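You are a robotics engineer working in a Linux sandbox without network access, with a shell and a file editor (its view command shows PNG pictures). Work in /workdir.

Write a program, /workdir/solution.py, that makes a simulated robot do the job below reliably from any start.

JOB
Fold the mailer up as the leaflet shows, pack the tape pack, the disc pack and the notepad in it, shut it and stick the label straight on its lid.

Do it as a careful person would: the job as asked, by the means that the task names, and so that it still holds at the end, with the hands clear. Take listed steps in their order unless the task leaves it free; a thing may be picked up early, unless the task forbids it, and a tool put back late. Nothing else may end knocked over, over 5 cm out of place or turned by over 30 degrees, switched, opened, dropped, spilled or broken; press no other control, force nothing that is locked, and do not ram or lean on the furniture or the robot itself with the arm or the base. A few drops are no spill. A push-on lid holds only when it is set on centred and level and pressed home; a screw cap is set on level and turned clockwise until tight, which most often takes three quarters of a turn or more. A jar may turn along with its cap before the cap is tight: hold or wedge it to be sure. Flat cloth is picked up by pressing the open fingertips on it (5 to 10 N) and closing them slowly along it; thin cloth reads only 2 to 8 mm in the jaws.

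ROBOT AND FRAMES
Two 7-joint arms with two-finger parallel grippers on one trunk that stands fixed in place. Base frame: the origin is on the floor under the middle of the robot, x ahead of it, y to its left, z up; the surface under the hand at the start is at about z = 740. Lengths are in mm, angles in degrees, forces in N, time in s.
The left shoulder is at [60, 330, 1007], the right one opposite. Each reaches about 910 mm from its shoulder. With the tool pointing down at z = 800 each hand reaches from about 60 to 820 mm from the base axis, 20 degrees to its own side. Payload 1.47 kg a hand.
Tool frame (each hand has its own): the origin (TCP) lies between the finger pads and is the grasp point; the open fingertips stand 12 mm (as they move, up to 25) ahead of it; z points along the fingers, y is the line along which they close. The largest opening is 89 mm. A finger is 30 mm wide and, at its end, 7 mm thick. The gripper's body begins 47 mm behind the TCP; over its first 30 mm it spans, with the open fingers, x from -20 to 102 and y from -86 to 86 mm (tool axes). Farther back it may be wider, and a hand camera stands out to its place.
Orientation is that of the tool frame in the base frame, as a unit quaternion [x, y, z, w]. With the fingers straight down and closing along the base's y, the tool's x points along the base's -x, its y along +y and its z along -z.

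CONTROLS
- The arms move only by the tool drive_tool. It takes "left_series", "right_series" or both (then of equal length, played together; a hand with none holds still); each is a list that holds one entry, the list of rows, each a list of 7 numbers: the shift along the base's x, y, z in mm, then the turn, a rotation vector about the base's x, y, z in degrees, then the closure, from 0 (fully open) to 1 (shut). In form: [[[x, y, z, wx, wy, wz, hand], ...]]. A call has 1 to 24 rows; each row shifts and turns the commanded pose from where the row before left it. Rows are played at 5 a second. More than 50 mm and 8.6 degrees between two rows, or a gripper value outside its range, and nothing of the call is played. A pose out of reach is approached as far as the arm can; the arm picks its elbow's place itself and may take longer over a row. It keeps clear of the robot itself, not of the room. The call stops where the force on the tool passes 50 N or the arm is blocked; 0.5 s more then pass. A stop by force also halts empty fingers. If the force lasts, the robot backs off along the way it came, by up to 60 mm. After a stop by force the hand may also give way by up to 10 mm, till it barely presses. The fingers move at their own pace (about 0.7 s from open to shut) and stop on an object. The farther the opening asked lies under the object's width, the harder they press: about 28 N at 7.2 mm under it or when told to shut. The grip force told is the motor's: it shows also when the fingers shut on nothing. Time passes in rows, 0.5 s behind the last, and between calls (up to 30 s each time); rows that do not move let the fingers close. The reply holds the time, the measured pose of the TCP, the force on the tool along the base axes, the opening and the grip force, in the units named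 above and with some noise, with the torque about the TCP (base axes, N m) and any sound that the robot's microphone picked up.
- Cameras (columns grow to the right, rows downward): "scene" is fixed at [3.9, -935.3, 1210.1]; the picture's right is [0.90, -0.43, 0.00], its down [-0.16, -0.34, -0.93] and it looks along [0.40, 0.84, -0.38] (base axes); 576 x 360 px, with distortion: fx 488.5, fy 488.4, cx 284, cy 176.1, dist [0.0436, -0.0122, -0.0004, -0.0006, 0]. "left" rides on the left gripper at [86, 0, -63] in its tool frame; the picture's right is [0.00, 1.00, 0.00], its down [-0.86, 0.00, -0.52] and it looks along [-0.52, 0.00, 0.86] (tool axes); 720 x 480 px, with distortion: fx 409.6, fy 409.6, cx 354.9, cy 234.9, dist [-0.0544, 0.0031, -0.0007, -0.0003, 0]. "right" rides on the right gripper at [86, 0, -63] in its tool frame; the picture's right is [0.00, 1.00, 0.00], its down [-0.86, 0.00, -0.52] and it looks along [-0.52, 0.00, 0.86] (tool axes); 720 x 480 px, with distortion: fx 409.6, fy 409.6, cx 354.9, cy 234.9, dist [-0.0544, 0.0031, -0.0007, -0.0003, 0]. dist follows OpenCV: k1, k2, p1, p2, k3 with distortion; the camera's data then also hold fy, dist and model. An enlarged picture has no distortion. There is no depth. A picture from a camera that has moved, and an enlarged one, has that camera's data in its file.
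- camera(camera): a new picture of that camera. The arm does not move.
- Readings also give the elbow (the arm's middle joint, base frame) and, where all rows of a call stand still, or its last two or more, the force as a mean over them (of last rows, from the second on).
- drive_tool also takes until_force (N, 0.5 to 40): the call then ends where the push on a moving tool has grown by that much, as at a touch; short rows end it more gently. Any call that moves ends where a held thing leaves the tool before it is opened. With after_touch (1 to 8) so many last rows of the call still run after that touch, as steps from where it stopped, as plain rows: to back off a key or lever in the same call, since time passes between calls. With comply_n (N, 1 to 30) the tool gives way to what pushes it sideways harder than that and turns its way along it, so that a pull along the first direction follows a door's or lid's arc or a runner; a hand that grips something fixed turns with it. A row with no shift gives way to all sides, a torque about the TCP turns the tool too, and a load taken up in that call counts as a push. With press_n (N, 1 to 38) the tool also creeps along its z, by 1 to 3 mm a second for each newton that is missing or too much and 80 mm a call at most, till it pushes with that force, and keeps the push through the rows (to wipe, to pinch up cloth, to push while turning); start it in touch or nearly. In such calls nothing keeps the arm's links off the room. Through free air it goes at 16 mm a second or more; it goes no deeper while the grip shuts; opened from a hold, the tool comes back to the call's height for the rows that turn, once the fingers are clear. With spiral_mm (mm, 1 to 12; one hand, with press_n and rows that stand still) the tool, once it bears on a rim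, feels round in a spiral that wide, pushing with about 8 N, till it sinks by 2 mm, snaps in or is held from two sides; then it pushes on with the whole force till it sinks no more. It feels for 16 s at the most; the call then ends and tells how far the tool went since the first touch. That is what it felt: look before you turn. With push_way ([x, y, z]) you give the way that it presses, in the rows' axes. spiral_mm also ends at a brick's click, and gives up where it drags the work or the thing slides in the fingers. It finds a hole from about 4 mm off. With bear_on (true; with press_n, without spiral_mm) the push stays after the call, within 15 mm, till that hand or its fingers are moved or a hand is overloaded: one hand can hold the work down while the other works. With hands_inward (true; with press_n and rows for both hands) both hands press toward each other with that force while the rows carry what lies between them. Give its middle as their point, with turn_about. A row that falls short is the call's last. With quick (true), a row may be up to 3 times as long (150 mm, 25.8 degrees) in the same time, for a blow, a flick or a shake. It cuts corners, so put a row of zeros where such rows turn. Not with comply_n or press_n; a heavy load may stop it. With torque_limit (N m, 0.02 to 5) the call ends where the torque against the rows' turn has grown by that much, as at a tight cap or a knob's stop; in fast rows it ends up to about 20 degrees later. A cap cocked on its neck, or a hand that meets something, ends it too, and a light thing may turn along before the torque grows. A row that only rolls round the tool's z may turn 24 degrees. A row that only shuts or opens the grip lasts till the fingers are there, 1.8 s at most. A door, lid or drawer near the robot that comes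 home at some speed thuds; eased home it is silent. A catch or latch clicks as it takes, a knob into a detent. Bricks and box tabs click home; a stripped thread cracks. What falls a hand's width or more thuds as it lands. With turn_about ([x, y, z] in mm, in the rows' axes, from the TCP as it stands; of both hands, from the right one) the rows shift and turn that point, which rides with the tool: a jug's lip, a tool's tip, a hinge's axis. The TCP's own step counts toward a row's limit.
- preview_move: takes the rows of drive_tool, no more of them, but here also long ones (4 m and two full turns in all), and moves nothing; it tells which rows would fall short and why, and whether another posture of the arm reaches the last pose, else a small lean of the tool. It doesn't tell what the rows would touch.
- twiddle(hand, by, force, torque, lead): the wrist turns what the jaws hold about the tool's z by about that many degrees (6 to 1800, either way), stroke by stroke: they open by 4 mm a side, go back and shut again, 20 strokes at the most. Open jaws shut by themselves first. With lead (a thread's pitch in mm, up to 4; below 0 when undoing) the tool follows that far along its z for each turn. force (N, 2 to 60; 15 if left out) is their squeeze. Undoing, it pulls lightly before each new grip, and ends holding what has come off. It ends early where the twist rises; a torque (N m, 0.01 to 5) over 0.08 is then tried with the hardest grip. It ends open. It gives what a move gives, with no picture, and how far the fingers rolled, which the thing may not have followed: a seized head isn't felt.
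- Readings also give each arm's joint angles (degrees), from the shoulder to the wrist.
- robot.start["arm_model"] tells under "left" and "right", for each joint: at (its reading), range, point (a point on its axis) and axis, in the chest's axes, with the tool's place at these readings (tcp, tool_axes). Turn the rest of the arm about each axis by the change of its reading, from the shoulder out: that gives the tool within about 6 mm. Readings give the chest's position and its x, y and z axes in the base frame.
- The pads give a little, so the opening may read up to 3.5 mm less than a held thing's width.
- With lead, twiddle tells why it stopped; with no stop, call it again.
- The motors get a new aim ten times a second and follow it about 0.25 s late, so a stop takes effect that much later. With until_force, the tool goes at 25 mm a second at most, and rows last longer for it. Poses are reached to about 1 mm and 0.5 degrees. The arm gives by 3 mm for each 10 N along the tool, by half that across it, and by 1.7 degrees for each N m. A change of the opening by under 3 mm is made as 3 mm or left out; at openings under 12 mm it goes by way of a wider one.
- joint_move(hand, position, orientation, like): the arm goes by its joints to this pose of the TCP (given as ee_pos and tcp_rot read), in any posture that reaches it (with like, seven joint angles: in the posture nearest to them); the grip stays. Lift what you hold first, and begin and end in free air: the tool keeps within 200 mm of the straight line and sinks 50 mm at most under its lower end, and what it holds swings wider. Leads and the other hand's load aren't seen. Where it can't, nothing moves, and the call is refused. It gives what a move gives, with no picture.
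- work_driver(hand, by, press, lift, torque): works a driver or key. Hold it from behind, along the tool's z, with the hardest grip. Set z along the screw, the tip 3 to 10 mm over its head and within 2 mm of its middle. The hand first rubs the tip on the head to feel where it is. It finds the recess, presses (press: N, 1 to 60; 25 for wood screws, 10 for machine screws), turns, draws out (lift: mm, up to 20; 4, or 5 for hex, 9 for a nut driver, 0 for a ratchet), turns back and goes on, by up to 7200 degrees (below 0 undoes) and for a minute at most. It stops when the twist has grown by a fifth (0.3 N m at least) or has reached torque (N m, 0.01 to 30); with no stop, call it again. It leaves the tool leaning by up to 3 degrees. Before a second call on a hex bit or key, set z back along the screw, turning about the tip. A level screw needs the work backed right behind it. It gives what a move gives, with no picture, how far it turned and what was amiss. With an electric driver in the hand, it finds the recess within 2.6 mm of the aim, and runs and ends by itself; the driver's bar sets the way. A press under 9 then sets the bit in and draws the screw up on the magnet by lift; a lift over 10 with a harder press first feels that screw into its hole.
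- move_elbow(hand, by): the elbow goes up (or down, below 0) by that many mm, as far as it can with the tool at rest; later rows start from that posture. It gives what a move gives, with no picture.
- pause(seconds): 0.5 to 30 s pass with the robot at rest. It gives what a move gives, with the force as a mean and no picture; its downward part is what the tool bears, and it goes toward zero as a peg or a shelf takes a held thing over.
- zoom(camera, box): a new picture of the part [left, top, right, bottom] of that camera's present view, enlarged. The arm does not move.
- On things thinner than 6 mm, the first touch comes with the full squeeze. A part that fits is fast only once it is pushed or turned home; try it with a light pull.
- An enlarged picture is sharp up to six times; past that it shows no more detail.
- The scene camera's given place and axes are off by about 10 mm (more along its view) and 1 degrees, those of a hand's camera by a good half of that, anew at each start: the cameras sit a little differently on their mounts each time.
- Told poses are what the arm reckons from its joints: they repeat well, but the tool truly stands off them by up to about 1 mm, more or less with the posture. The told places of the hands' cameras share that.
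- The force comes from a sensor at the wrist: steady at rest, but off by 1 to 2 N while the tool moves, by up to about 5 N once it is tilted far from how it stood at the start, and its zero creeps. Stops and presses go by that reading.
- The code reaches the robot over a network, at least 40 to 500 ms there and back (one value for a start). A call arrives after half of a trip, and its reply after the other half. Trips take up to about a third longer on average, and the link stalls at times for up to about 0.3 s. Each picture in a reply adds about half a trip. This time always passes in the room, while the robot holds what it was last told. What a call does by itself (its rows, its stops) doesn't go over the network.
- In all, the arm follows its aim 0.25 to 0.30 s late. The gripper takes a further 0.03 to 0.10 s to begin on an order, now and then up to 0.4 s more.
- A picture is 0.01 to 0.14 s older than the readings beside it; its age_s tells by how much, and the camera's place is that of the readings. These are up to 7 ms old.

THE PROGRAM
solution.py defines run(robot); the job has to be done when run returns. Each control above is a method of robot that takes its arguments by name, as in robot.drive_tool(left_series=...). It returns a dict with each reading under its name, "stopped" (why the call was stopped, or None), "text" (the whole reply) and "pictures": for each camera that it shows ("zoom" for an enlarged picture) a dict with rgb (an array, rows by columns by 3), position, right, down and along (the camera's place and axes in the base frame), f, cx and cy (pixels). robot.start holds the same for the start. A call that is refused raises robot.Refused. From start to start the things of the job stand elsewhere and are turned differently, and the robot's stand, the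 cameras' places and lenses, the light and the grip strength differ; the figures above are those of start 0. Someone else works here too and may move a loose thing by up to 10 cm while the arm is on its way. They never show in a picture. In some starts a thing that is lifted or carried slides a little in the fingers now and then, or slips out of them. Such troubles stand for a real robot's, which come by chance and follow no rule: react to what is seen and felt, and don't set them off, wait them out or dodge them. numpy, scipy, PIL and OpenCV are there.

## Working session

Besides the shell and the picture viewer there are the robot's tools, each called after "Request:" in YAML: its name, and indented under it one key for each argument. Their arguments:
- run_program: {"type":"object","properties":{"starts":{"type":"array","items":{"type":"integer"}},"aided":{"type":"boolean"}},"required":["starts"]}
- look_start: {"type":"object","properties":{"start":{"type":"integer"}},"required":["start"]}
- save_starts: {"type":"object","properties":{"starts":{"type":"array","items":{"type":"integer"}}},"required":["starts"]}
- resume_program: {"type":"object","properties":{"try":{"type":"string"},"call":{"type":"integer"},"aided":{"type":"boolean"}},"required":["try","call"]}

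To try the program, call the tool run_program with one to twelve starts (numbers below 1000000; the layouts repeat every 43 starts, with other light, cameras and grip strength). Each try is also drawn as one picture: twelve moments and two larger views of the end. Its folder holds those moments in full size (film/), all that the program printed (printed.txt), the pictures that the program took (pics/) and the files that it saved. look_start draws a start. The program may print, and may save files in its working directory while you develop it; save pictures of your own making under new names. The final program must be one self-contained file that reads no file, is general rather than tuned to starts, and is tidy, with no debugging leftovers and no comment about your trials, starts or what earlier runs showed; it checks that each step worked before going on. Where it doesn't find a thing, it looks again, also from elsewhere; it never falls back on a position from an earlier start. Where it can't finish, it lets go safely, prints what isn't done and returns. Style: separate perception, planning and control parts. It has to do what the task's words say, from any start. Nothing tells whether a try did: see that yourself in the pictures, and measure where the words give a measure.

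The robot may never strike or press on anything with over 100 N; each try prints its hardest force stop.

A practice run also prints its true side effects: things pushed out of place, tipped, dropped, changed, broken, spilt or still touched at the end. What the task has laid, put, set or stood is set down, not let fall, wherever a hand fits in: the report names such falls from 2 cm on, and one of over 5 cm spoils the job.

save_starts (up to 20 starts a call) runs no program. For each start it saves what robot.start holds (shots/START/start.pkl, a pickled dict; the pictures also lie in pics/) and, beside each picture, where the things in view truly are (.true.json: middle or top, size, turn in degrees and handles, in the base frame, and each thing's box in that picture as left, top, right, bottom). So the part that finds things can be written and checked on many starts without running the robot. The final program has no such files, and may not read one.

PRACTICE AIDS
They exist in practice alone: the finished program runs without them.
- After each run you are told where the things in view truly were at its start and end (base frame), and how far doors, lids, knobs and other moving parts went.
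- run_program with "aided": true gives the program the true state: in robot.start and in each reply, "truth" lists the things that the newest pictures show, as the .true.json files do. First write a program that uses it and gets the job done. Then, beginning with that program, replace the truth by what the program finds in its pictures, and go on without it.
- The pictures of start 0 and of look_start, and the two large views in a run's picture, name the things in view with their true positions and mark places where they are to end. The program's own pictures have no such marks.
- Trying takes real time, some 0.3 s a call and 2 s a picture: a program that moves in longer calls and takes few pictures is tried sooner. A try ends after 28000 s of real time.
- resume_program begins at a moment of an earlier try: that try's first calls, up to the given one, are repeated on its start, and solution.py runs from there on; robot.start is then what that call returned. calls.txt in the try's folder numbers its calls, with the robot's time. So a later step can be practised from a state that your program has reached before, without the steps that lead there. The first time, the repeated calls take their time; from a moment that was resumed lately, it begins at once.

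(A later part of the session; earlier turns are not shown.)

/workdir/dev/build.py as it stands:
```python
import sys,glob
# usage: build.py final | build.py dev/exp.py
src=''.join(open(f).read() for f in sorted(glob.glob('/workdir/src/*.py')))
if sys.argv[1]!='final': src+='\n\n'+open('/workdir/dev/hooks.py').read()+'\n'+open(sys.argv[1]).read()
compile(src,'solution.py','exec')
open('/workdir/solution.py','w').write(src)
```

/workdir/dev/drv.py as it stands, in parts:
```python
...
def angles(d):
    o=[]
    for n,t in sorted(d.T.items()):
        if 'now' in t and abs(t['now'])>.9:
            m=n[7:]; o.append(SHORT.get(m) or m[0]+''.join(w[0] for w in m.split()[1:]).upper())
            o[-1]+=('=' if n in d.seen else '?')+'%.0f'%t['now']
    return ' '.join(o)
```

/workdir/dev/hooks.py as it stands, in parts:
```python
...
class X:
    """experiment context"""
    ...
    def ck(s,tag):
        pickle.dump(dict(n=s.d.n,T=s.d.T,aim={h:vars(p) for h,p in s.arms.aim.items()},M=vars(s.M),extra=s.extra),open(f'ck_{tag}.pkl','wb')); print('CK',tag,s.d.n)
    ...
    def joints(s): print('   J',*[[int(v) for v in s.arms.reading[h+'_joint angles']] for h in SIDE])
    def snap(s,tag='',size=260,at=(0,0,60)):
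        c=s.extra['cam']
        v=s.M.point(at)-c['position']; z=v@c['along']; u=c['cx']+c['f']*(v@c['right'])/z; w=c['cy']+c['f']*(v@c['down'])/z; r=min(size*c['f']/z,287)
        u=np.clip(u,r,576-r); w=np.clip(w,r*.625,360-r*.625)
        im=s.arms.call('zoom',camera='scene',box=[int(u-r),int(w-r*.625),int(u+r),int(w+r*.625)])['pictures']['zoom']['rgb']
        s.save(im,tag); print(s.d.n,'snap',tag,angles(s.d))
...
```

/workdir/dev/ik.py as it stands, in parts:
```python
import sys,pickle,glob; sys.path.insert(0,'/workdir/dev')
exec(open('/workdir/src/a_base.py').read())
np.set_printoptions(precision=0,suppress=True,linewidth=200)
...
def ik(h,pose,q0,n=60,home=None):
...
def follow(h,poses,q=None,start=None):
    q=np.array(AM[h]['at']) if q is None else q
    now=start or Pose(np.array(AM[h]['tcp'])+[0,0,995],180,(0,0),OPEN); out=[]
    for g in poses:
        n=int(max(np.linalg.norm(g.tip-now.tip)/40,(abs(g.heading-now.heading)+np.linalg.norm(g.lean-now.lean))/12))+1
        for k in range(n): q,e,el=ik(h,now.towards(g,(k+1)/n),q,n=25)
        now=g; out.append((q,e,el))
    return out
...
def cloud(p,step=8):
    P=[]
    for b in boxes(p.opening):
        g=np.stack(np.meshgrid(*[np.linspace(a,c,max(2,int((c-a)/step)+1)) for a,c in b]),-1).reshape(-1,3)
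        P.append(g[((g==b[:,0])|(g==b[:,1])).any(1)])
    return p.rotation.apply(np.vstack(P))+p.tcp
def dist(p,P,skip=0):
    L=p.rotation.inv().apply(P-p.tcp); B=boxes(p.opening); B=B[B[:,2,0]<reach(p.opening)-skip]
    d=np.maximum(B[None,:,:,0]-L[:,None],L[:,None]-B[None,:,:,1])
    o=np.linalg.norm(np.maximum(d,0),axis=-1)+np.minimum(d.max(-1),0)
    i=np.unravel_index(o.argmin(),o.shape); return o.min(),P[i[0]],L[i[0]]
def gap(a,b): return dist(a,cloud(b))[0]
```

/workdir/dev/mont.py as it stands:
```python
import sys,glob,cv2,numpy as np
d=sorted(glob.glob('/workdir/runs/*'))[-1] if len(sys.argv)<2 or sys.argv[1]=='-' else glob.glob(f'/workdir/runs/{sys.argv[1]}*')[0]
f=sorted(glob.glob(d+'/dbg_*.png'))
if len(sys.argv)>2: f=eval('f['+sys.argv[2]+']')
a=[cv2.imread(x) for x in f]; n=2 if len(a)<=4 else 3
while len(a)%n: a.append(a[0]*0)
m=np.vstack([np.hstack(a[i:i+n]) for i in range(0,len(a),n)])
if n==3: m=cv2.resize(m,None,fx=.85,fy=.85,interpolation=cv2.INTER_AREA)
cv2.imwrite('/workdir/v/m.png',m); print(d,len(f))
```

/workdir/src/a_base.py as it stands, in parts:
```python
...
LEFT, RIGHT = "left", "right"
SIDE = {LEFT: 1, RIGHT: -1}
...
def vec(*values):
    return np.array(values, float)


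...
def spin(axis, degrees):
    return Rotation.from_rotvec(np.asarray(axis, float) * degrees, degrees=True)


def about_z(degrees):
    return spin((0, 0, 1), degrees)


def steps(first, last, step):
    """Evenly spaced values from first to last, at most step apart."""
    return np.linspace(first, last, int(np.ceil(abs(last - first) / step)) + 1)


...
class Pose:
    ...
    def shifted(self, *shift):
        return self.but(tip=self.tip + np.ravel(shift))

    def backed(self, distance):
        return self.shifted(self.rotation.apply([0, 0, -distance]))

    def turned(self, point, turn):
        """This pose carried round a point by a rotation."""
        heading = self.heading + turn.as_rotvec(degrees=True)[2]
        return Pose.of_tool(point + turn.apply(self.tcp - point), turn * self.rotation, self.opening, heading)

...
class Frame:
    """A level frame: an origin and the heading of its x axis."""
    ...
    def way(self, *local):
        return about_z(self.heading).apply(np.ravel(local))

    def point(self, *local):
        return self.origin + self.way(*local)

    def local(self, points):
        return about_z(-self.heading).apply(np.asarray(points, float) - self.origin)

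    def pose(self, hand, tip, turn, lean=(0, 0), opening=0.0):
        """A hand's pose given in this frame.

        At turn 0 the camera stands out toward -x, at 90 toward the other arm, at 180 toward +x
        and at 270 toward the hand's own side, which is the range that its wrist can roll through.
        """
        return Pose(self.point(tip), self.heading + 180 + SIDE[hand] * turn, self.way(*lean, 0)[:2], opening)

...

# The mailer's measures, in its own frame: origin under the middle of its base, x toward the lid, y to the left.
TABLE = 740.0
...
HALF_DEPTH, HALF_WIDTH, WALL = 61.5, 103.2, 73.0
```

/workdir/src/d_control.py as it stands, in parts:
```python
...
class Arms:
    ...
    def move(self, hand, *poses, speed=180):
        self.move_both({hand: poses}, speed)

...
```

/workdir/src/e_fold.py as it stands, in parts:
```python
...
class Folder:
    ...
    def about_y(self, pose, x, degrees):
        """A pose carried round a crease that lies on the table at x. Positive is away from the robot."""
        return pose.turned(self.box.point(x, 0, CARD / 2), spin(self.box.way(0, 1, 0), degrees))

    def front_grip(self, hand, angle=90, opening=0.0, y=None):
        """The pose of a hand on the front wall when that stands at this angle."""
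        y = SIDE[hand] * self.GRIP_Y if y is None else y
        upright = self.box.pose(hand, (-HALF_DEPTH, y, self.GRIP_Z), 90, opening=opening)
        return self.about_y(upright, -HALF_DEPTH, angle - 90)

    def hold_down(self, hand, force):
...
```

Request:
run_program:
  starts: [5]
  aided: true

```text
start 5: the program ran to its end; ended at 68 s after 35 calls; force stops 0; side effects: parcel front is still touched; picture: runs/020_start5/film.png
truly, at the start (base frame, mm): mailer middle [486.0, -121.0, 741.0], turned -93.0 degrees; tape pack middle [420.0, 291.0, 756.0], turned -91.0 degrees; mailer inside top [490.0, -121.0, 743.0], turned -93.0 degrees; disc pack middle [520.0, 284.0, 756.0], turned -98.0 degrees; notepad middle [620.0, 277.0, 756.0], turned -89.0 degrees; label middle [393.0, -451.0, 815.0], turned -116.0 degrees; mailer right front ear middle [382.0, -243.0, 741.0], turned to -0.0 degrees (shut 90.0, open 0.0); mailer front wall middle [388.0, -115.0, 741.0], turned to 0.0 degrees (shut 90.0, open 0.0); mailer right outer wall middle [477.0, -261.0, 741.0], turned to 0.0 degrees (shut 90.0, open 0.0); mailer right wall top middle [475.0, -300.0, 741.0], turned to 0.0 degrees (shut 90.0, open 0.0); mailer right inner wall middle [473.0, -340.0, 741.0], turned to 0.0 degrees (shut 90.0, open 0.0); mailer right back ear middle [575.0, -254.0, 741.0], turned to 0.0 degrees (shut 90.0, open 0.0); mailer back wall middle [584.0, -127.0, 741.0], turned to -0.0 degrees (shut 90.0, open 0.0); mailer left front ear middle [397.0, 12.0, 741.0], turned to -0.0 degrees (shut 90.0, open 0.0); goods board middle [520.0, 284.0, 744.0], turned -94.0 degrees; mailer left inner wall middle [498.0, 98.0, 741.0], turned to 0.0 degrees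 (shut 90.0, open 0.0)
truly, at the end (base frame, mm): mailer middle [440.0, -103.0, 745.0], turned -90.0 degrees; tape pack middle [420.0, 291.0, 756.0], turned -91.0 degrees; mailer inside top [444.0, -103.0, 746.0], turned -90.0 degrees; disc pack middle [520.0, 284.0, 756.0], turned -98.0 degrees; notepad middle [620.0, 277.0, 756.0], turned -89.0 degrees; label middle [393.0, -451.0, 815.0], turned -116.0 degrees; mailer front wall middle [378.0, -104.0, 784.0], turned to 87.0 degrees (shut 90.0, open 0.0); mailer right front ear middle [378.0, -231.0, 783.0], turned to -1.2 degrees (shut 90.0, open 0.0); mailer right outer wall middle [440.0, -243.0, 745.0], turned to 0.1 degrees (shut 90.0, open 0.0); mailer left front ear middle [377.0, 24.0, 783.0], turned to -1.2 degrees (shut 90.0, open 0.0); mailer back wall middle [532.0, -103.0, 761.0], turned to 34.7 degrees (shut 90.0, open 0.0); mailer right wall top middle [441.0, -283.0, 745.0], turned to -0.0 degrees (shut 90.0, open 0.0); mailer left lid wing middle [613.0, 17.0, 812.0], turned to 0.2 degrees (shut 90.0, open 0.0); mailer left outer wall middle [439.0, 37.0, 745.0], turned to 0.1 degrees (shut 90.0, open 0.0); mailer right back ear middle [532.0, -231.0, 760.0], turned to 0.1 degrees (shut 90.0, open 0.0); mailer left back ear middle [530.0, 25.0, 760.0], turned to 0.1 degrees (shut 90.0, open 0.0)
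truly, parts that move: mailer right front ear turns from 90 (shut) to 0 (open) degrees: -0 at the start, -1.2 to -0 on the way, -1.2 at the end; mailer front wall turns from 90 (shut) to 0 (open) degrees: 0 at the start, 0 to 89.9 on the way, 87 at the end; mailer right outer wall turns from 90 (shut) to 0 (open) degrees: 0 at the start, 0 to 0.1 on the way, 0.1 at the end; mailer right wall top turns from 90 (shut) to 0 (open) degrees: 0 at the start, 0 to 0 on the way, -0 at the end; mailer right inner wall turns from 90 (shut) to 0 (open) degrees: 0 at the start, 0 to 0 on the way, 0 at the end; mailer right back ear turns from 90 (shut) to 0 (open) degrees: 0 at the start, 0 to 0.1 on the way, 0.1 at the end; mailer back wall turns from 90 (shut) to 0 (open) degrees: -0 at the start, -0 to 97.9 on the way, 34.7 at the end; mailer left front ear turns from 90 (shut) to 0 (open) degrees: -0 at the start, -1.2 to -0 on the way, -1.2 at the end
15 front L(45,-29,21)F(0,0,0)w0 R(-61,-28,49)F(0,0,4)w3 F=89 M(1,-2,1) 0 t0
CK front 15
16 carry R(-107,-13,48)F(2,0,3)w3 F=88 M(-45,16,1) 3 t0
17 run L(90,201,120)F(0,1,0)w0 F=89 M(1,-3,1) 0 t0
18 overfold_ R(-64,-28,48)F(0,1,1)w3 F=88 lFE=-1 rFE=-1 M(0,-3,2) 0 t0
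19 rest R(-71,-28,47)F(0,1,3)w3 F=78 M(1,-3,2) 0 t0
20 rest R(-71,-29,46)F(0,1,0)w34 F=68 M(1,-3,2) 0 t0
21 rest R(-70,-28,48)F(1,1,4)w3 F=77 M(2,-2,2) 0 t0
22 rest R(-60,-28,49)F(0,-1,6)w3 F=90 M(2,-3,2) 0 t0
CK over 22
23 break_bac L(112,40,18)F(0,1,0)w0  M(1,-3,2) 0 t0
24 break_bac L(112,40,11)F(0,1,1)w0  M(1,-3,2) 0 t0
25 break_bac L(112,40,10)F(-3,4,15)w0  M(1,-3,2) 0 t0
26 break_bac R(90,-28,170)F(-2,0,3)w3 B=98 F=3 M(72,-3,62) 1 t98
27 break_bac R(4,-28,154)F(0,-1,1)w3 B=58 F=38 M(31,-3,54) 0 t58
28 break_bac L(117,40,27)F(0,1,0)w0  M(32,-2,54) 0 t58
29 break_bac L(120,240,167)F(0,0,0)w0 B=57 M(33,-3,55) 0 t58
30 break_bac R(-62,-28,49)F(-1,-1,5)w3 B=36 F=90 M(0,-3,1) 0 t0
31 snap back B=36 F=90 lFE=-1 rFE=-1
32 rest R(-71,-29,48)F(1,0,4)w3 F=77 M(1,-4,1) 0 t0
33 rest R(-71,-29,47)F(0,2,1)w34 F=49 M(11,-4,7) 0 t5
34 rest R(-71,-28,47)F(0,2,1)w3 B=35 F=75 M(-1,-4,5) 0 t3
35 rest R(-62,-28,48)F(0,1,1)w3 F=87 M(0,-3,5) 0 t3
CK back 35
   J [20, 20, -16, 100, 40, 74, 32] [57, -1, -25, 147, -1, 33, -57]
```

```bash
cd /workdir && python3 dev/mont.py && echo ok
```

```text
/workdir/runs/020_start5 1
ok
```

View /workdir/runs/020_start5/dbg_01.png

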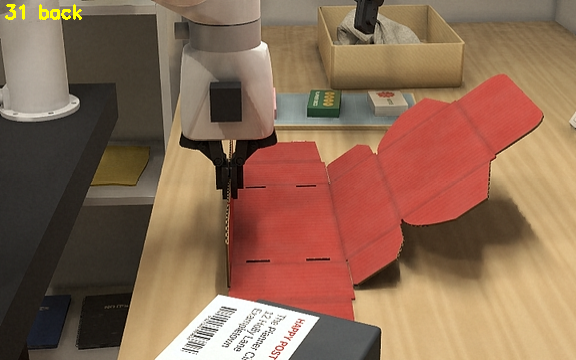

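```bash
cd /workdir
cat > /tmp/t2.py <<'EOF'
exec(open('/workdir/dev/ik.py').read())
def wing(M,ang,s=130,tilt=65,turn=180,w=0):
    p=M.pose(LEFT,(61.5,118,1.5+s),turn,(0,tilt),w)
    return p.turned(M.point(61.5,0,1.5),spin(M.way(0,1,0),90-ang))
for mx,my in ((340,-100),(400,-100),(460,-100),(460,-200),(460,0),(340,0),(340,-200)):
    M=Frame((mx,my,740),0)
    for turn in (90,270):
        P=[wing(M,a,turn=turn) for a in (40,65,90,120,148)]
        o=follow(LEFT,[M.pose(LEFT,(100,200,200),turn,(0,30))]+P)[1:]
        print(mx,my,turn,[int(e) for q,e,el in o],o[0][0],o[-1][0],o[0][2],o[-1][2],int(cloud(P[-1])[:,2].min()-740),int(cloud(wing(M,36,turn=turn,w=60))[:,2].min()-740))
EOF
python3 /tmp/t2.py
```

```text
340 -100 90 [0, 0, 0, 0, 108] [ 20.  41. -14. 105.  78.  91. -95.] [ -38.  -57.  118.  178.  175.   93. -175.] [ 282.  264. 1194.] [-114.  133. 1147.] 29 23
340 -100 270 [0, 0, 0, 0, 0] [  1.  40.   8. 105.  68.  80.  88.] [  9.   9.  19. 173. 140.  76. -64.] [ 289.  318. 1196.] [ 150.  298. 1289.] 17 21
400 -100 90 [0, 0, 0, 38, 58] [ 15.  50. -11.  89.  76.  92. -88.] [ 125.   69.  -62.  170.  175.  105. -175.] [ 311.  274. 1157.] [ -62.   71. 1087.] 29 23
400 -100 270 [0, 0, 0, 0, 0] [ 4. 49.  4. 90. 68. 85. 94.] [ 10.  13.  12. 164. 133.  73. -59.] [ 315.  309. 1159.] [ 171.  299. 1281.] 17 21
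460 -100 90 [0, 0, 0, 0, 22] [ 10.  61.  -8.  69.  75.  94. -80.] [ 112.   78.  -65.  161.  175.  110. -175.] [ 338.  287. 1105.] [  -6.   42. 1046.] 29 23
460 -100 270 [0, 0, 0, 0, 0] [  5.  60.   1.  69.  68.  90. 101.] [ 12.  17.   7. 154. 128.  70. -55.] [ 339.  303. 1106.] [ 193.  296. 1271.] 17 21
460 -200 90 [0, 0, 0, 0, 22] [ 15.  65.  -0.  62.  75.  84. -74.] [ 121.   74.  -66.  150.  175.   90. -175.] [ 337.  256. 1085.] [ -48.   60. 1069.] 29 23
460 -200 270 [0, 0, 0, 0, 0] [ 12.  65.   6.  62.  70.  82. 107.] [ 22.  22.  13. 144. 144.  63. -57.] [ 340.  265. 1085.] [ 203.  258. 1258.] 17 21
460 0 90 [0, 0, 0, 28, 22] [  4.  61. -14.  69.  73. 103. -84.] [  93.   88.  -63.  165.  175.  136. -175.] [ 341.  322. 1104.] [ 89.  34. 992.] 29 23
460 0 270 [0, 0, 0, 0, 0] [-1. 60. -4. 69. 66. 99. 98.] [  1.  16.  -4. 157. 107.  76. -53.] [ 340.  340. 1107.] [ 191.  332. 1274.] 17 21
340 0 90 [0, 0, 0, 39, 106] [ 15.  42. -22. 105.  72. 100. -99.] [ -70.  -70.  130.  181.  175.  132. -175.] [ 291.  290. 1191.] [   0.   46. 1074.] 29 23
340 0 270 [0, 0, 0, 0, 0] [ -6.  40.   2. 106.  61.  89.  85.] [ -8.   7.   0. 176. 104.  78. -64.] [ 287.  350. 1199.] [ 146.  342. 1292.] 17 21
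340 -200 90 [0, 0, 0, 0, 95] [ 23.  44.  -5. 100.  82.  80. -90.] [ 149.   63.  -65.  163.  175.   74. -175.] [ 283.  241. 1183.] [-150.  151. 1119.] 29 23
340 -200 270 [0, 0, 0, 0, 0] [  8.  44.  14. 100.  73.  71.  92.] [ 22.  16.  27. 161. 162.  70. -66.] [ 297.  284. 1181.] [ 166.  260. 1276.] 17 21
```

```bash
cd /workdir
python3 - <<'EOF'
p='/workdir/src/e_fold.py'; s=open(p).read()
s=s.replace('''    def front_grip(self, hand, angle=90, opening=0.0, y=None):
        """The pose of a hand on the front wall when that stands at this angle."""
        y = SIDE[hand] * self.GRIP_Y if y is None else y
        upright = self.box.pose(hand, (-HALF_DEPTH, y, self.GRIP_Z), 90, opening=opening)
        return self.about_y(upright, -HALF_DEPTH, angle - 90)
''','''    def front_grip(self, hand, angle=90, opening=0.0):
        """The pose of a hand on the front wall when that stands at this angle."""
        upright = self.box.pose(hand, (-HALF_DEPTH, SIDE[hand] * self.GRIP_Y, self.GRIP_Z), 90, opening=opening)
        return self.about_y(upright, -HALF_DEPTH, angle - 90)

    def steadying_grip(self, hand, angle=90, opening=0.0):
        """A grip on the front wall that leaves the other side of the mailer free."""
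        side = SIDE[hand]
        upright = self.box.pose(hand, (-HALF_DEPTH, side * 50, 42), 270, (0, side * 20), opening)
        return self.about_y(upright, -HALF_DEPTH, angle - 90)
''')
s+='''
    def wing_grip(self, angle, opening=0.0):
        """The pose of the left hand on the lid's left wing when the back wall stands at this angle."""
        upright = self.box.pose(LEFT, (HALF_DEPTH, 118, 135), 270, (0, 55), opening)
        return self.about_y(upright, HALF_DEPTH, 90 - angle)

    def overfold_back_wall(self, top=148):
        arms = self.arms
        ready = self.wing_grip(40, 70)
        arms.move(LEFT, ready.backed(60).shifted(0, 0, 30), ready.backed(60))
        arms.move(LEFT, ready, self.wing_grip(42), speed=70)
        arms.move(LEFT, *[self.wing_grip(angle) for angle in steps(42, 65, 6)], speed=90)
        arms.move(RIGHT, self.front_grip(RIGHT, 78), self.front_grip(RIGHT, 76, 40), speed=40)
        arms.move(RIGHT, arms.aim[RIGHT].backed(60), self.box.pose(RIGHT, (-60, -260, 230), 180, opening=40))
        arms.move(LEFT, *[self.wing_grip(angle).shifted(0, 0, -3) for angle in steps(65, top, 5)], speed=100)
        arms.move(LEFT, *[self.wing_grip(angle).shifted(0, 0, -1) for angle in steps(top, 85, 5)], speed=100)
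        arms.move(LEFT, self.wing_grip(82, 60), speed=40)
        arms.move(LEFT, arms.aim[LEFT].backed(70))
'''
s=s.replace('top=142','top=150')
open(p,'w').write(s)
EOF
cat > dev/exp.py <<'EOF'
def run(robot):
    x=X(robot,('020','back')); a=x.arms; f=x.f
    a.move(RIGHT,f.front_grip(RIGHT).shifted(0,0,-2))
    a.move(RIGHT,*[f.front_grip(RIGHT,t) for t in steps(90,152,6)],speed=60); x.snap('fover')
    a.move(RIGHT,*[f.front_grip(RIGHT,t) for t in steps(152,88,6)],speed=60)
    f.overfold_back_wall(); x.joints(); x.snap('walls',330); x.ck('walls')
EOF
python3 dev/build.py dev/exp.py
```

```text
(no output)
```

Request:
resume_program:
  try: "runs/020_start5"
  call: 35
  aided: true

```text
start 5: the program ran to its end; ended at 97 s after 14 calls; force stops 0; side effects: none; picture: runs/021_start5/film.png
truly, at the start (base frame, mm): mailer middle [486.0, -121.0, 741.0], turned -93.0 degrees; tape pack middle [420.0, 291.0, 756.0], turned -91.0 degrees; mailer inside top [490.0, -121.0, 743.0], turned -93.0 degrees; disc pack middle [520.0, 284.0, 756.0], turned -98.0 degrees; notepad middle [620.0, 277.0, 756.0], turned -89.0 degrees; label middle [393.0, -451.0, 815.0], turned -116.0 degrees; mailer right front ear middle [382.0, -243.0, 741.0], turned to -0.0 degrees (shut 90.0, open 0.0); mailer front wall middle [388.0, -115.0, 741.0], turned to 0.0 degrees (shut 90.0, open 0.0); mailer right outer wall middle [477.0, -261.0, 741.0], turned to 0.0 degrees (shut 90.0, open 0.0); mailer right wall top middle [475.0, -300.0, 741.0], turned to 0.0 degrees (shut 90.0, open 0.0); mailer right inner wall middle [473.0, -340.0, 741.0], turned to 0.0 degrees (shut 90.0, open 0.0); mailer right back ear middle [575.0, -254.0, 741.0], turned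 to 0.0 degrees (shut 90.0, open 0.0); mailer back wall middle [584.0, -127.0, 741.0], turned to -0.0 degrees (shut 90.0, open 0.0); mailer left front ear middle [397.0, 12.0, 741.0], turned to -0.0 degrees (shut 90.0, open 0.0); goods board middle [520.0, 284.0, 744.0], turned -94.0 degrees; mailer left inner wall middle [498.0, 98.0, 741.0], turned to 0.0 degrees (shut 90.0, open 0.0)
truly, at the end (base frame, mm): mailer middle [437.0, -103.0, 741.0], turned -90.0 degrees; tape pack middle [420.0, 291.0, 756.0], turned -91.0 degrees; mailer inside top [441.0, -103.0, 743.0], turned -90.0 degrees; disc pack middle [520.0, 284.0, 756.0], turned -98.0 degrees; notepad middle [620.0, 277.0, 756.0], turned -89.0 degrees; label middle [393.0, -451.0, 815.0], turned -116.0 degrees; mailer left lid wing middle [553.0, 15.0, 863.0], turned to 1.5 degrees (shut 90.0, open 0.0); mailer left back ear middle [514.0, 24.0, 773.0], turned to -0.9 degrees (shut 90.0, open 0.0); mailer left wall top middle [438.0, 76.0, 742.0], turned to -0.0 degrees (shut 90.0, open 0.0); mailer left inner wall middle [438.0, 116.0, 742.0], turned to 0.0 degrees (shut 90.0, open 0.0); mailer tuck flap middle [591.0, -104.0, 948.0], turned to 0.0 degrees (shut 90.0, open 0.0); mailer lid middle [553.0, -104.0, 863.0], turned to -0.2 degrees (shut 90.0, open 0.0); mailer left outer wall middle [438.0, 37.0, 742.0], turned to 0.2 degrees (shut 90.0, open 0.0); mailer left front ear middle [366.0, 25.0, 775.0], turned to -1.0 degrees (shut 90.0, open 0.0); label feeder middle [426.0, -467.0, 777.0], turned -116.0 degrees; mailer back wall middle [513.0, -104.0, 775.0], turned to 66.1 degrees (shut 90.0, open 0.0)
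truly, parts that move: mailer right front ear turns from 90 (shut) to 0 (open) degrees: -0 at the start, -8.5 to -0 on the way, -1 at the end; mailer front wall turns from 90 (shut) to 0 (open) degrees: 0 at the start, 0 to 142.4 on the way, 73.7 at the end; mailer right outer wall turns from 90 (shut) to 0 (open) degrees: 0 at the start, 0 to 0.3 on the way, 0.1 at the end; mailer right wall top turns from 90 (shut) to 0 (open) degrees: 0 at the start, 0 to 0 on the way, 0 at the end; mailer right inner wall turns from 90 (shut) to 0 (open) degrees: 0 at the start, 0 to 0 on the way, 0 at the end; mailer right back ear turns from 90 (shut) to 0 (open) degrees: 0 at the start, 0 to 0.1 on the way, 0.1 at the end; mailer back wall turns from 90 (shut) to 0 (open) degrees: -0 at the start, -0 to 139.9 on the way, 66.1 at the end; mailer left front ear turns from 90 (shut) to 0 (open) degrees: -0 at the start, -8.5 to -0 on the way, -1 at the end
36 run R(-61,-29,46)F(0,1,2)w3 B=35 F=88 lFE=-1 rFE=-1 M(1,-5,3) 0 t2
37 run R(-20,-26,28)F(-3,0,16)w8 F=142 lFE=-8 rFE=-8 M(10,-3,1) 0 t0
38 snap fover B=35 F=142 lFE=-8 rFE=-8
39 run R(-64,-27,49)F(0,1,1)w3 F=85 lFE=-1 rFE=-1 M(-1,-4,5) 0 t3
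40 overfold_ L(190,167,110)F(0,1,0)w70  M(-1,-4,5) 0 t3
41 overfold_ L(161,118,91)F(0,1,0)w3 B=44 Lid=1 M(-1,-4,5) 0 t3
42 overfold_ L(118,118,123)F(1,1,0)w3 B=66 F=86 Lid=3 M(-2,-4,5) 0 t3
43 overfold_ R(-72,-27,47)F(0,2,1)w40 B=63 F=74 Lid=2 M(-1,-6,2) 1 t0
44 overfold_ R(-60,-260,230)F(1,1,1)w40 F?74 Lid=3 rFE?-1 M(-1,-5,2) 1 t0
45 overfold_ L(-50,117,76)F(1,3,11)w4 B=140 F=74 lBE=-5 lLW=3 Lid=11 M(-2,-6,1) -1 t0
46 overfold_ L(73,118,135)F(0,0,3)w3 B=85 F?74 lLW=2 M(-2,-4,3) -2 t1
47 overfold_ L(80,119,134)F(0,1,0)w60 B=72 F=74 M(-2,-4,1) -1 t0
48 overfold_ L(85,175,172)F(0,1,0)w60 B=66 F?74 M(-3,-3,1) 0 t0
   J [22, 14, -16, 118, 67, 69, 62] [28, -34, -27, 139, -15, 72, 9]
49 snap walls B=66 F?74 lFE=-1 lLW=2 rFE?-1
CK walls 49
```

```bash
cd /workdir
cat dev/geo.py; cat dev/rect.py
```

```text
import json,numpy as np,collections
acc=collections.defaultdict(list)
for s in range(43):
    T={}
    for c in ['scene','left','right']:
        for t in json.load(open(f'shots/{s}/pics/000_{c}.true.json'))['things']: T[t['name']]=t
    m=T['mailer']; a=np.radians(m['yaw']+90); R=np.array([[np.cos(a),np.sin(a)],[-np.sin(a),np.cos(a)]]); o=np.array(m['centre'][:2])
    for n,t in T.items():
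        if n.startswith('mailer') and n!='mailer leaflet':
            for k in ['centre','pivot','top']:
                if k in t: acc[n,k].append(list(R@(np.array(t[k][:2])-o))+[t[k][2]])
            for h in t.get('handles',[]): acc[n,'handle'].append(list(R@(np.array(h[:2])-o))+[h[2]])
    if 'mailer leaflet' in T: print(s,T['mailer leaflet'])
    acc['names',''].extend([n for n in T])
print(set(acc.pop(('names',''))))
for k in sorted(acc): print(k,len(acc[k]),np.mean(acc[k],0).round(1),np.std(acc[k],0).round(1))
import json,numpy as np,cv2
def load(p):
    d=json.load(open(p+'.json')); d['rgb']=cv2.imread(p+'.png'); return d
def proj(c,P):
    d=P-np.array(c['position']); x=d@np.array(c['right']); y=d@np.array(c['down']); z=d@np.array(c['along'])
    x=x/z;y=y/z
    if 'dist' in c:
        k1,k2,p1,p2,k3=c['dist']; r=x*x+y*y; f=1+k1*r+k2*r*r+k3*r**3
        x,y=x*f+2*p1*x*y+p2*(r+2*x*x), y*f+p1*(r+2*y*y)+2*p2*x*y
    return np.stack([c['cx']+c['f']*x,c['cy']+c.get('fy',c['f'])*y],-1)
if __name__=='__main__':
    o=np.array([384,-91.]);a=np.radians(-33)
    ex=np.array([np.cos(a),np.sin(a),0]);ey=np.array([-np.sin(a),np.cos(a),0])
    k=3
    Y,X=np.meshgrid(np.arange(260,-260,-1/k),np.arange(340,-160,-1/k))
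    P=np.array([*o,743])+X[...,None]*ex+Y[...,None]*ey
    out=np.zeros(X.shape+(3,),np.uint8)
    for n in ['004_right','005_zoom','006_zoom','007_zoom','008_zoom']:
        c=load('runs/004_start0/pics/'+n); uv=proj(c,P).astype(np.float32)
        im=cv2.remap(c['rgb'],uv[...,0],uv[...,1],cv2.INTER_CUBIC)
        m=(uv[...,0]>1)&(uv[...,0]<718)&(uv[...,1]>1)&(uv[...,1]<478)
        out[m]=im[m]
    for v in range(-250,260,50):
        cv2.line(out,((260-v)*k,0),((260-v)*k,2000),(255,255,0),1); cv2.putText(out,str(v),((260-v)*k+2,15),0,.5,(255,255,255))
    for v in range(-150,340,50):
        cv2.line(out,(0,(340-v)*k),(2000,(340-v)*k),(255,255,0),1); cv2.putText(out,str(v),(2,(340-v)*k-2),0,.5,(255,255,255))
    cv2.imwrite('v/rect.png',out)
```

View /workdir/v/rect.png

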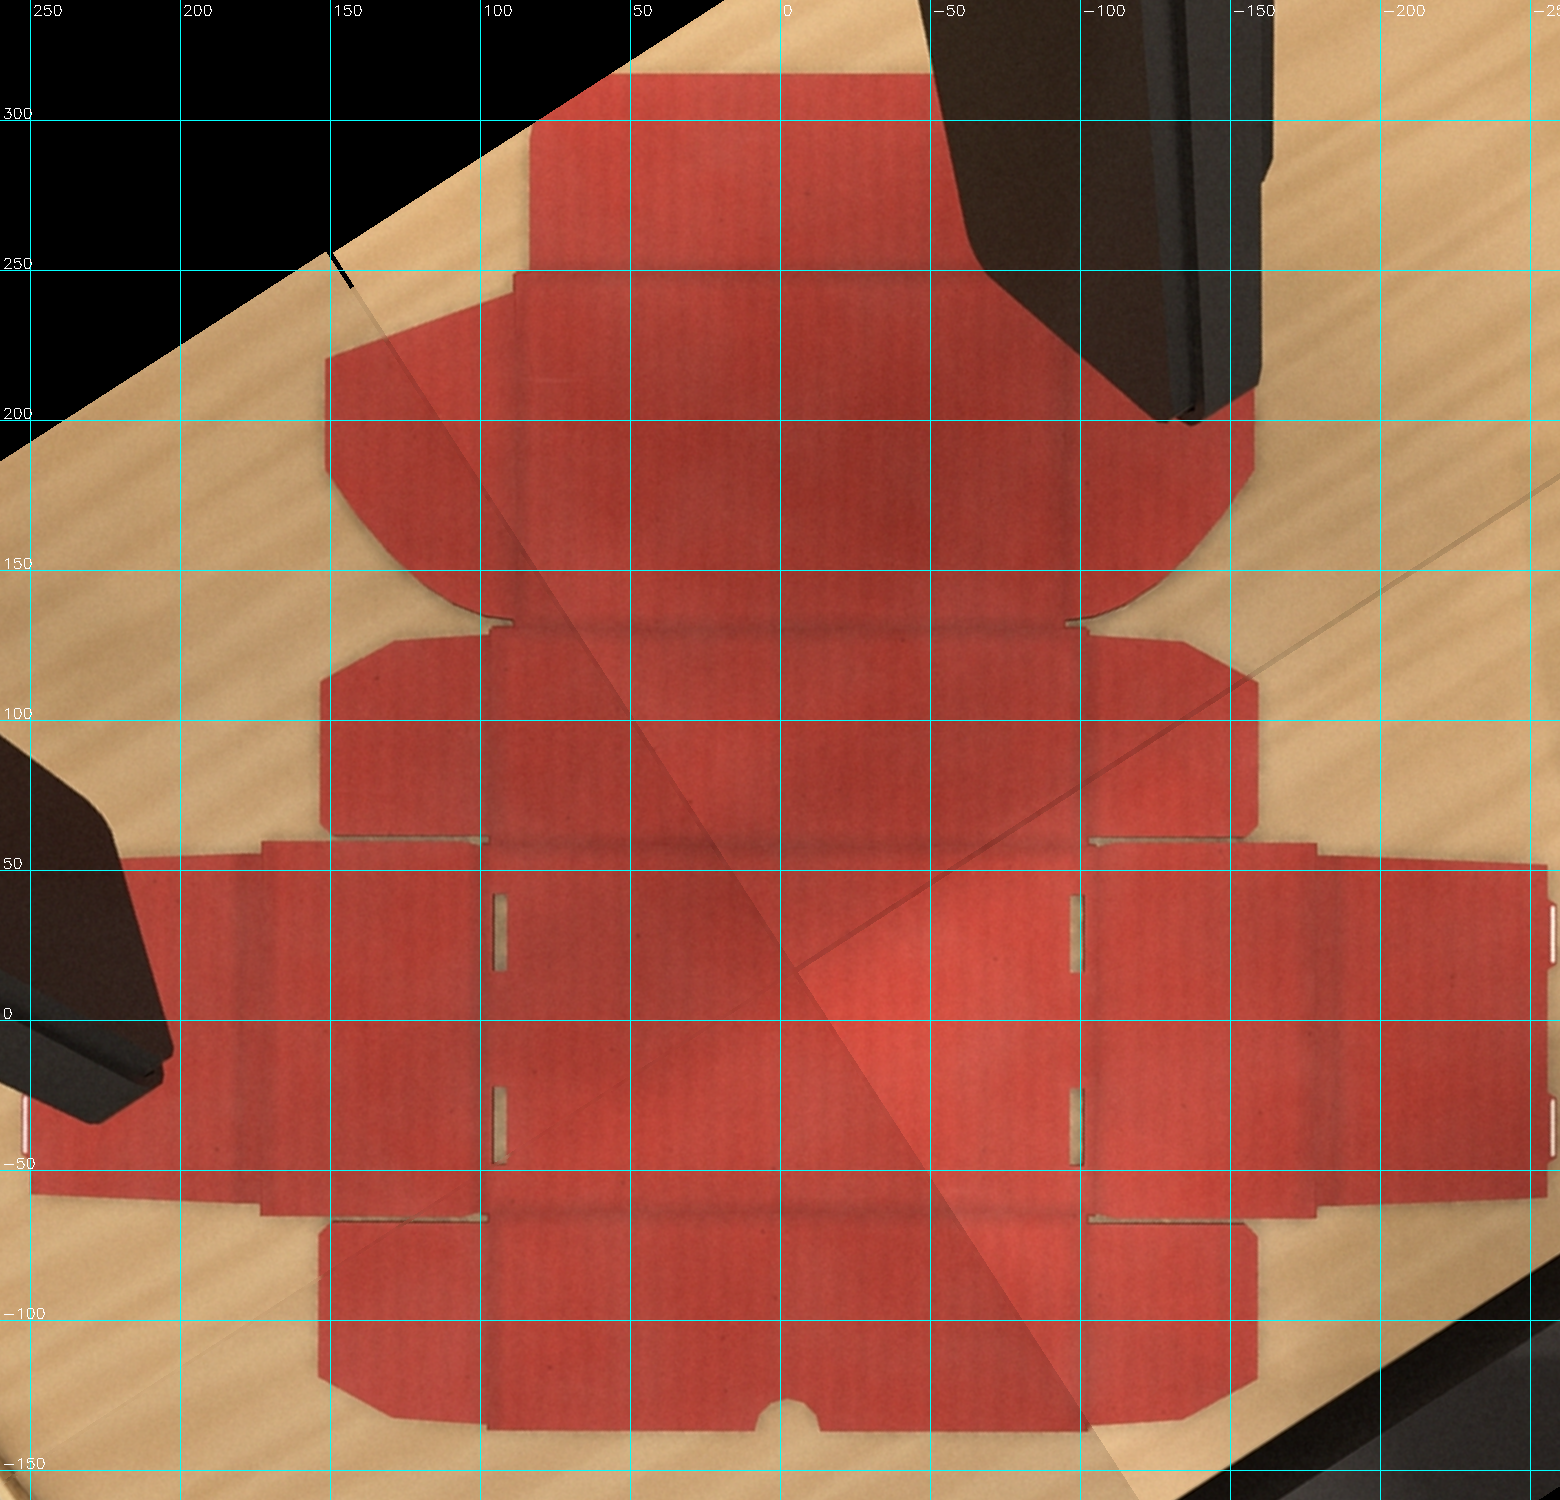

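```bash
cd /workdir && python3 - <<'EOF'
p='/workdir/src/a_base.py'; s=open(p).read()
s=s[:s.index("# The mailer's measures")].rstrip()+'\n'
open(p,'w').write(s)
EOF
cat > src/b_card.py <<'EOF'


# ---------------------------------------------------------------- the mailer's shape
# Its frame lies on the table under the middle of the base, with x toward the lid and y to the left.

TABLE = 740.0
CARD = 3.0
HALF_DEPTH, HALF_WIDTH, WALL = 61.5, 103.2, 73.0
LID, FLAP, SIDE_PANEL = 119.5, 65.0, 150.0


def mirrored(half):
    return half + [(x, -y) for x, y in reversed(half)]


def make_panels():
    """For each panel: its parent, a point on its crease, the crease's axis and its flat outline."""
    panels = {
        "base": (None, (0, 0), (0, 0), mirrored([(-61.5, 103.2), (61.5, 103.2)])),
        "front": ("base", (-61.5, 0), (0, 1),
                  mirrored([(-61.5, 100), (-134.5, 100), (-134.5, 11), (-127, 8), (-123.5, 0)])),
        "back": ("base", (61.5, 0), (0, -1), mirrored([(61.5, 100), (134.7, 100)])),
        "lid": ("back", (134.7, 0), (0, -1), mirrored([(134.7, 92), (254, 92)])),
        "flap": ("lid", (254, 0), (0, -1), mirrored([(254, 86.5), (299, 86.5), (313, 81), (319, 66.5)])),
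    }
    ear = [(64.5, 100), (64.5, 152), (68.5, 156), (116, 156), (129.5, 131), (132, 100)]
    wing = [(136.5, 92), (137, 100), (140.5, 110), (146, 120), (154, 130), (165, 140), (186.5, 155), (223, 155), (246, 92)]
    for name, side in SIDE.items():
        for part, parent, crease, outline in (
                ("front ear", "front", 100, [(-x, y) for x, y in ear]),
                ("back ear", "back", 100, ear),
                ("wing", "lid", 92, wing),
                ("outer", "base", 103.2, [(-62.5, 103.2), (-62.5, 176.2), (62.5, 176.2), (62.5, 103.2)]),
                ("top", f"{name} outer", 176.2, [(-58.5, 176.2), (-58.5, 183.1), (58.5, 183.1), (58.5, 176.2)]),
                ("inner", f"{name} top", 183.1, [(-58.5, 183.1), (-55.5, 253), (55.5, 253), (58.5, 183.1)])):
            panels[f"{name} {part}"] = (parent, (0, side * crease), (side, 0), [(x, side * y) for x, y in outline])
    return panels


PANELS = make_panels()


def placements(folds):
    """For each panel the rotation matrix and shift that take it from flat to the given fold angles."""
    placed = {None: (np.eye(3), np.zeros(3))}
    for name, (parent, crease, axis, _) in PANELS.items():
        turn, shift = placed[parent]
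        fold = cv2.Rodrigues(vec(*axis, 0) * np.radians(folds.get(name, 0)))[0]
        pivot = vec(*crease, CARD / 2)
        placed[name] = turn @ fold, shift + turn @ (pivot - fold @ pivot)
    return placed
EOF
cat >> dev/ik.py <<'EOF'
exec(open('/workdir/src/b_card.py').read())
def card(M,folds,only=None,skip=(),step=5):
    pl=placements(folds); out=[]
    for n,(par,c,ax,poly) in PANELS.items():
        if (only and n not in only) or n in skip: continue
        poly=np.array(poly,np.float32); lo,hi=poly.min(0),poly.max(0)
        g=np.stack(np.meshgrid(np.arange(lo[0],hi[0],step*2),np.arange(lo[1],hi[1],step*2)),-1).reshape(-1,2)
        g=[p for p in g if cv2.pointPolygonTest(poly,(float(p[0]),float(p[1])),False)>0]
        for a,b in zip(poly,np.roll(poly,1,0)): g+=list(np.linspace(a,b,int(np.linalg.norm(a-b)/step)+2))
        g=np.c_[g,np.full(len(g),1.5)]; R,t=pl[n]; out.append(g@R.T+t)
    P=np.vstack(out); return about_z(M.heading).apply(P)+M.origin
EOF
cat > /tmp/t3.py <<'EOF'
exec(open('/workdir/dev/ik.py').read())
M=Frame((440,-100,740),0)
path=[(-30,144),(-10,144),(10,143),(30,133),(42,112),(42,92),(38,75)]
cards={a:card(M,{'back':a,'front':88},only=('back','lid','left wing','flap','front')) for a in (66,78,90)}
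Rh=M.pose(RIGHT,(-61.5,-50,42),270,(0,-20))
res=[]
for turn in (0,30,60,90,120,150,180,210,240,270):
  for ly in (35,42,50,58,65):
    for lx in (0,-12):
        P=[M.pose(LEFT,(61.5-u,v,22),turn,(lx*min(1,max(0,u/30)),ly)) for u,v in path]
        c=min(dist(p,cards[a])[0] for p in P for a in cards)
        C=M.local(np.vstack([cloud(p) for p in P[:4]])); 
        low=C[C[:,2]<82]; low2=C[C[:,2]<32]
        res.append((int(c),turn,ly,lx,int(C[:,2].min()),int(low[:,1].max()),int(low2[:,1].max()),int(gap(P[-1],Rh))))
for r in res:
    if r[0]>=6 and r[4]>8: print(r)
EOF
python3 /tmp/t3.py
```

```text
(no output)
```

```bash
cd /workdir && sed -i 's/if r\[0\]>=6 and r\[4\]>8: print(r)/if r[0]>=0 and r[4]>5: print(r)/' /tmp/t3.py && cat >> /tmp/t3.py <<'EOF'
for turn,ly in ((0,50),(90,65),(180,50),(270,35)):
    for u,v in path:
        p=M.pose(LEFT,(61.5-u,v,22),turn,(0,ly)); d=min((dist(p,cards[a])+(a,) for a in cards),key=lambda t:t[0])
        print(turn,ly,u,v,int(d[0]),M.local(d[1]),d[2],d[3])
EOF
python3 /tmp/t3.py
```

```text
(0, 0, 42, -12, 15, 265, 217, 123)
(1, 0, 50, 0, 17, 292, 231, 126)
(1, 0, 50, -12, 14, 292, 234, 124)
(1, 0, 58, 0, 8, 319, 251, 126)
(2, 30, 42, -12, 13, 280, 218, 106)
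(2, 30, 50, -12, 12, 311, 239, 119)
(6, 60, 58, -12, 8, 343, 268, 114)
(1, 60, 65, 0, 6, 401, 298, 126)
(0, 90, 58, -12, 8, 319, 266, 115)
(10, 90, 65, 0, 8, 364, 297, 127)
(9, 90, 65, -12, 6, 377, 297, 126)
(1, 180, 58, 0, 8, 319, 251, 126)
(2, 210, 42, -12, 13, 280, 218, 123)
(2, 210, 50, -12, 12, 311, 269, 123)
(0, 270, 35, -12, 12, 302, 281, 117)
0 50 -30 144 11 [107. 145. 103.] [-15. -61. -28.] 66
0 50 -10 144 15 [ 84. 142. 106.] [-12. -65. -28.] 78
0 50 10 143 16 [ 62. 140. 105.] [-10. -66. -26.] 90
0 50 30 133 10 [ 62. 145. 112.] [-30. -61. -42.] 90
0 50 42 112 5 [ 62. 152. 123.] [-42. -51. -71.] 90
0 50 42 92 5 [ 62. 142. 116.] [-42. -40. -74.] 90
0 50 38 75 1 [ 62. 122. 116.] [-38. -42. -72.] 90
90 65 -30 144 17 [ 94. 155. 155.] [116.  -3. -41.] 78
90 65 -10 144 17 [ 94. 155. 155.] [116. -23. -41.] 78
90 65 10 143 16 [ 62. 155. 158.] [119. -10. -44.] 90
90 65 30 133 10 [ 62. 155. 158.] [114. -30. -53.] 90
90 65 42 112 20 [ 62. 152. 136.] [ 87. -42. -60.] 90
90 65 42 92 20 [ 62. 132. 136.] [ 87. -42. -60.] 90
90 65 38 75 10 [ 62. 137. 101.] [ 46. -38. -65.] 90
180 50 -30 144 11 [107. 145. 103.] [ 15.  61. -28.] 66
180 50 -10 144 15 [ 84. 142. 106.] [ 12.  65. -28.] 78
180 50 10 143 16 [ 62. 140. 105.] [ 10.  66. -26.] 90
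180 50 30 133 10 [ 62. 145. 112.] [ 30.  61. -42.] 90
180 50 42 112 5 [ 62. 152. 123.] [ 42.  51. -71.] 90
180 50 42 92 3 [104. 140.  96.] [ 84.  26. -60.] 66
180 50 38 75 -6 [105. 142.  99.] [ 82.  16. -77.] 66
270 35 -30 144 0 [ 90. 155. 137.] [-57.  -1. -76.] 78
270 35 -10 144 0 [ 90. 155. 137.] [-57.  19. -76.] 78
270 35 10 143 0 [ 62. 155. 136.] [-55.  10. -75.] 90
270 35 30 133 4 [ 62. 155. 126.] [-42.  30. -74.] 90
270 35 42 112 -8 [ 62. 155. 126.] [-25.  42. -86.] 90
270 35 42 92 -8 [ 62. 152. 126.] [-11.  42. -95.] 90
270 35 38 75 -13 [ 62. 155. 126.] [   6.   38. -107.] 90
```

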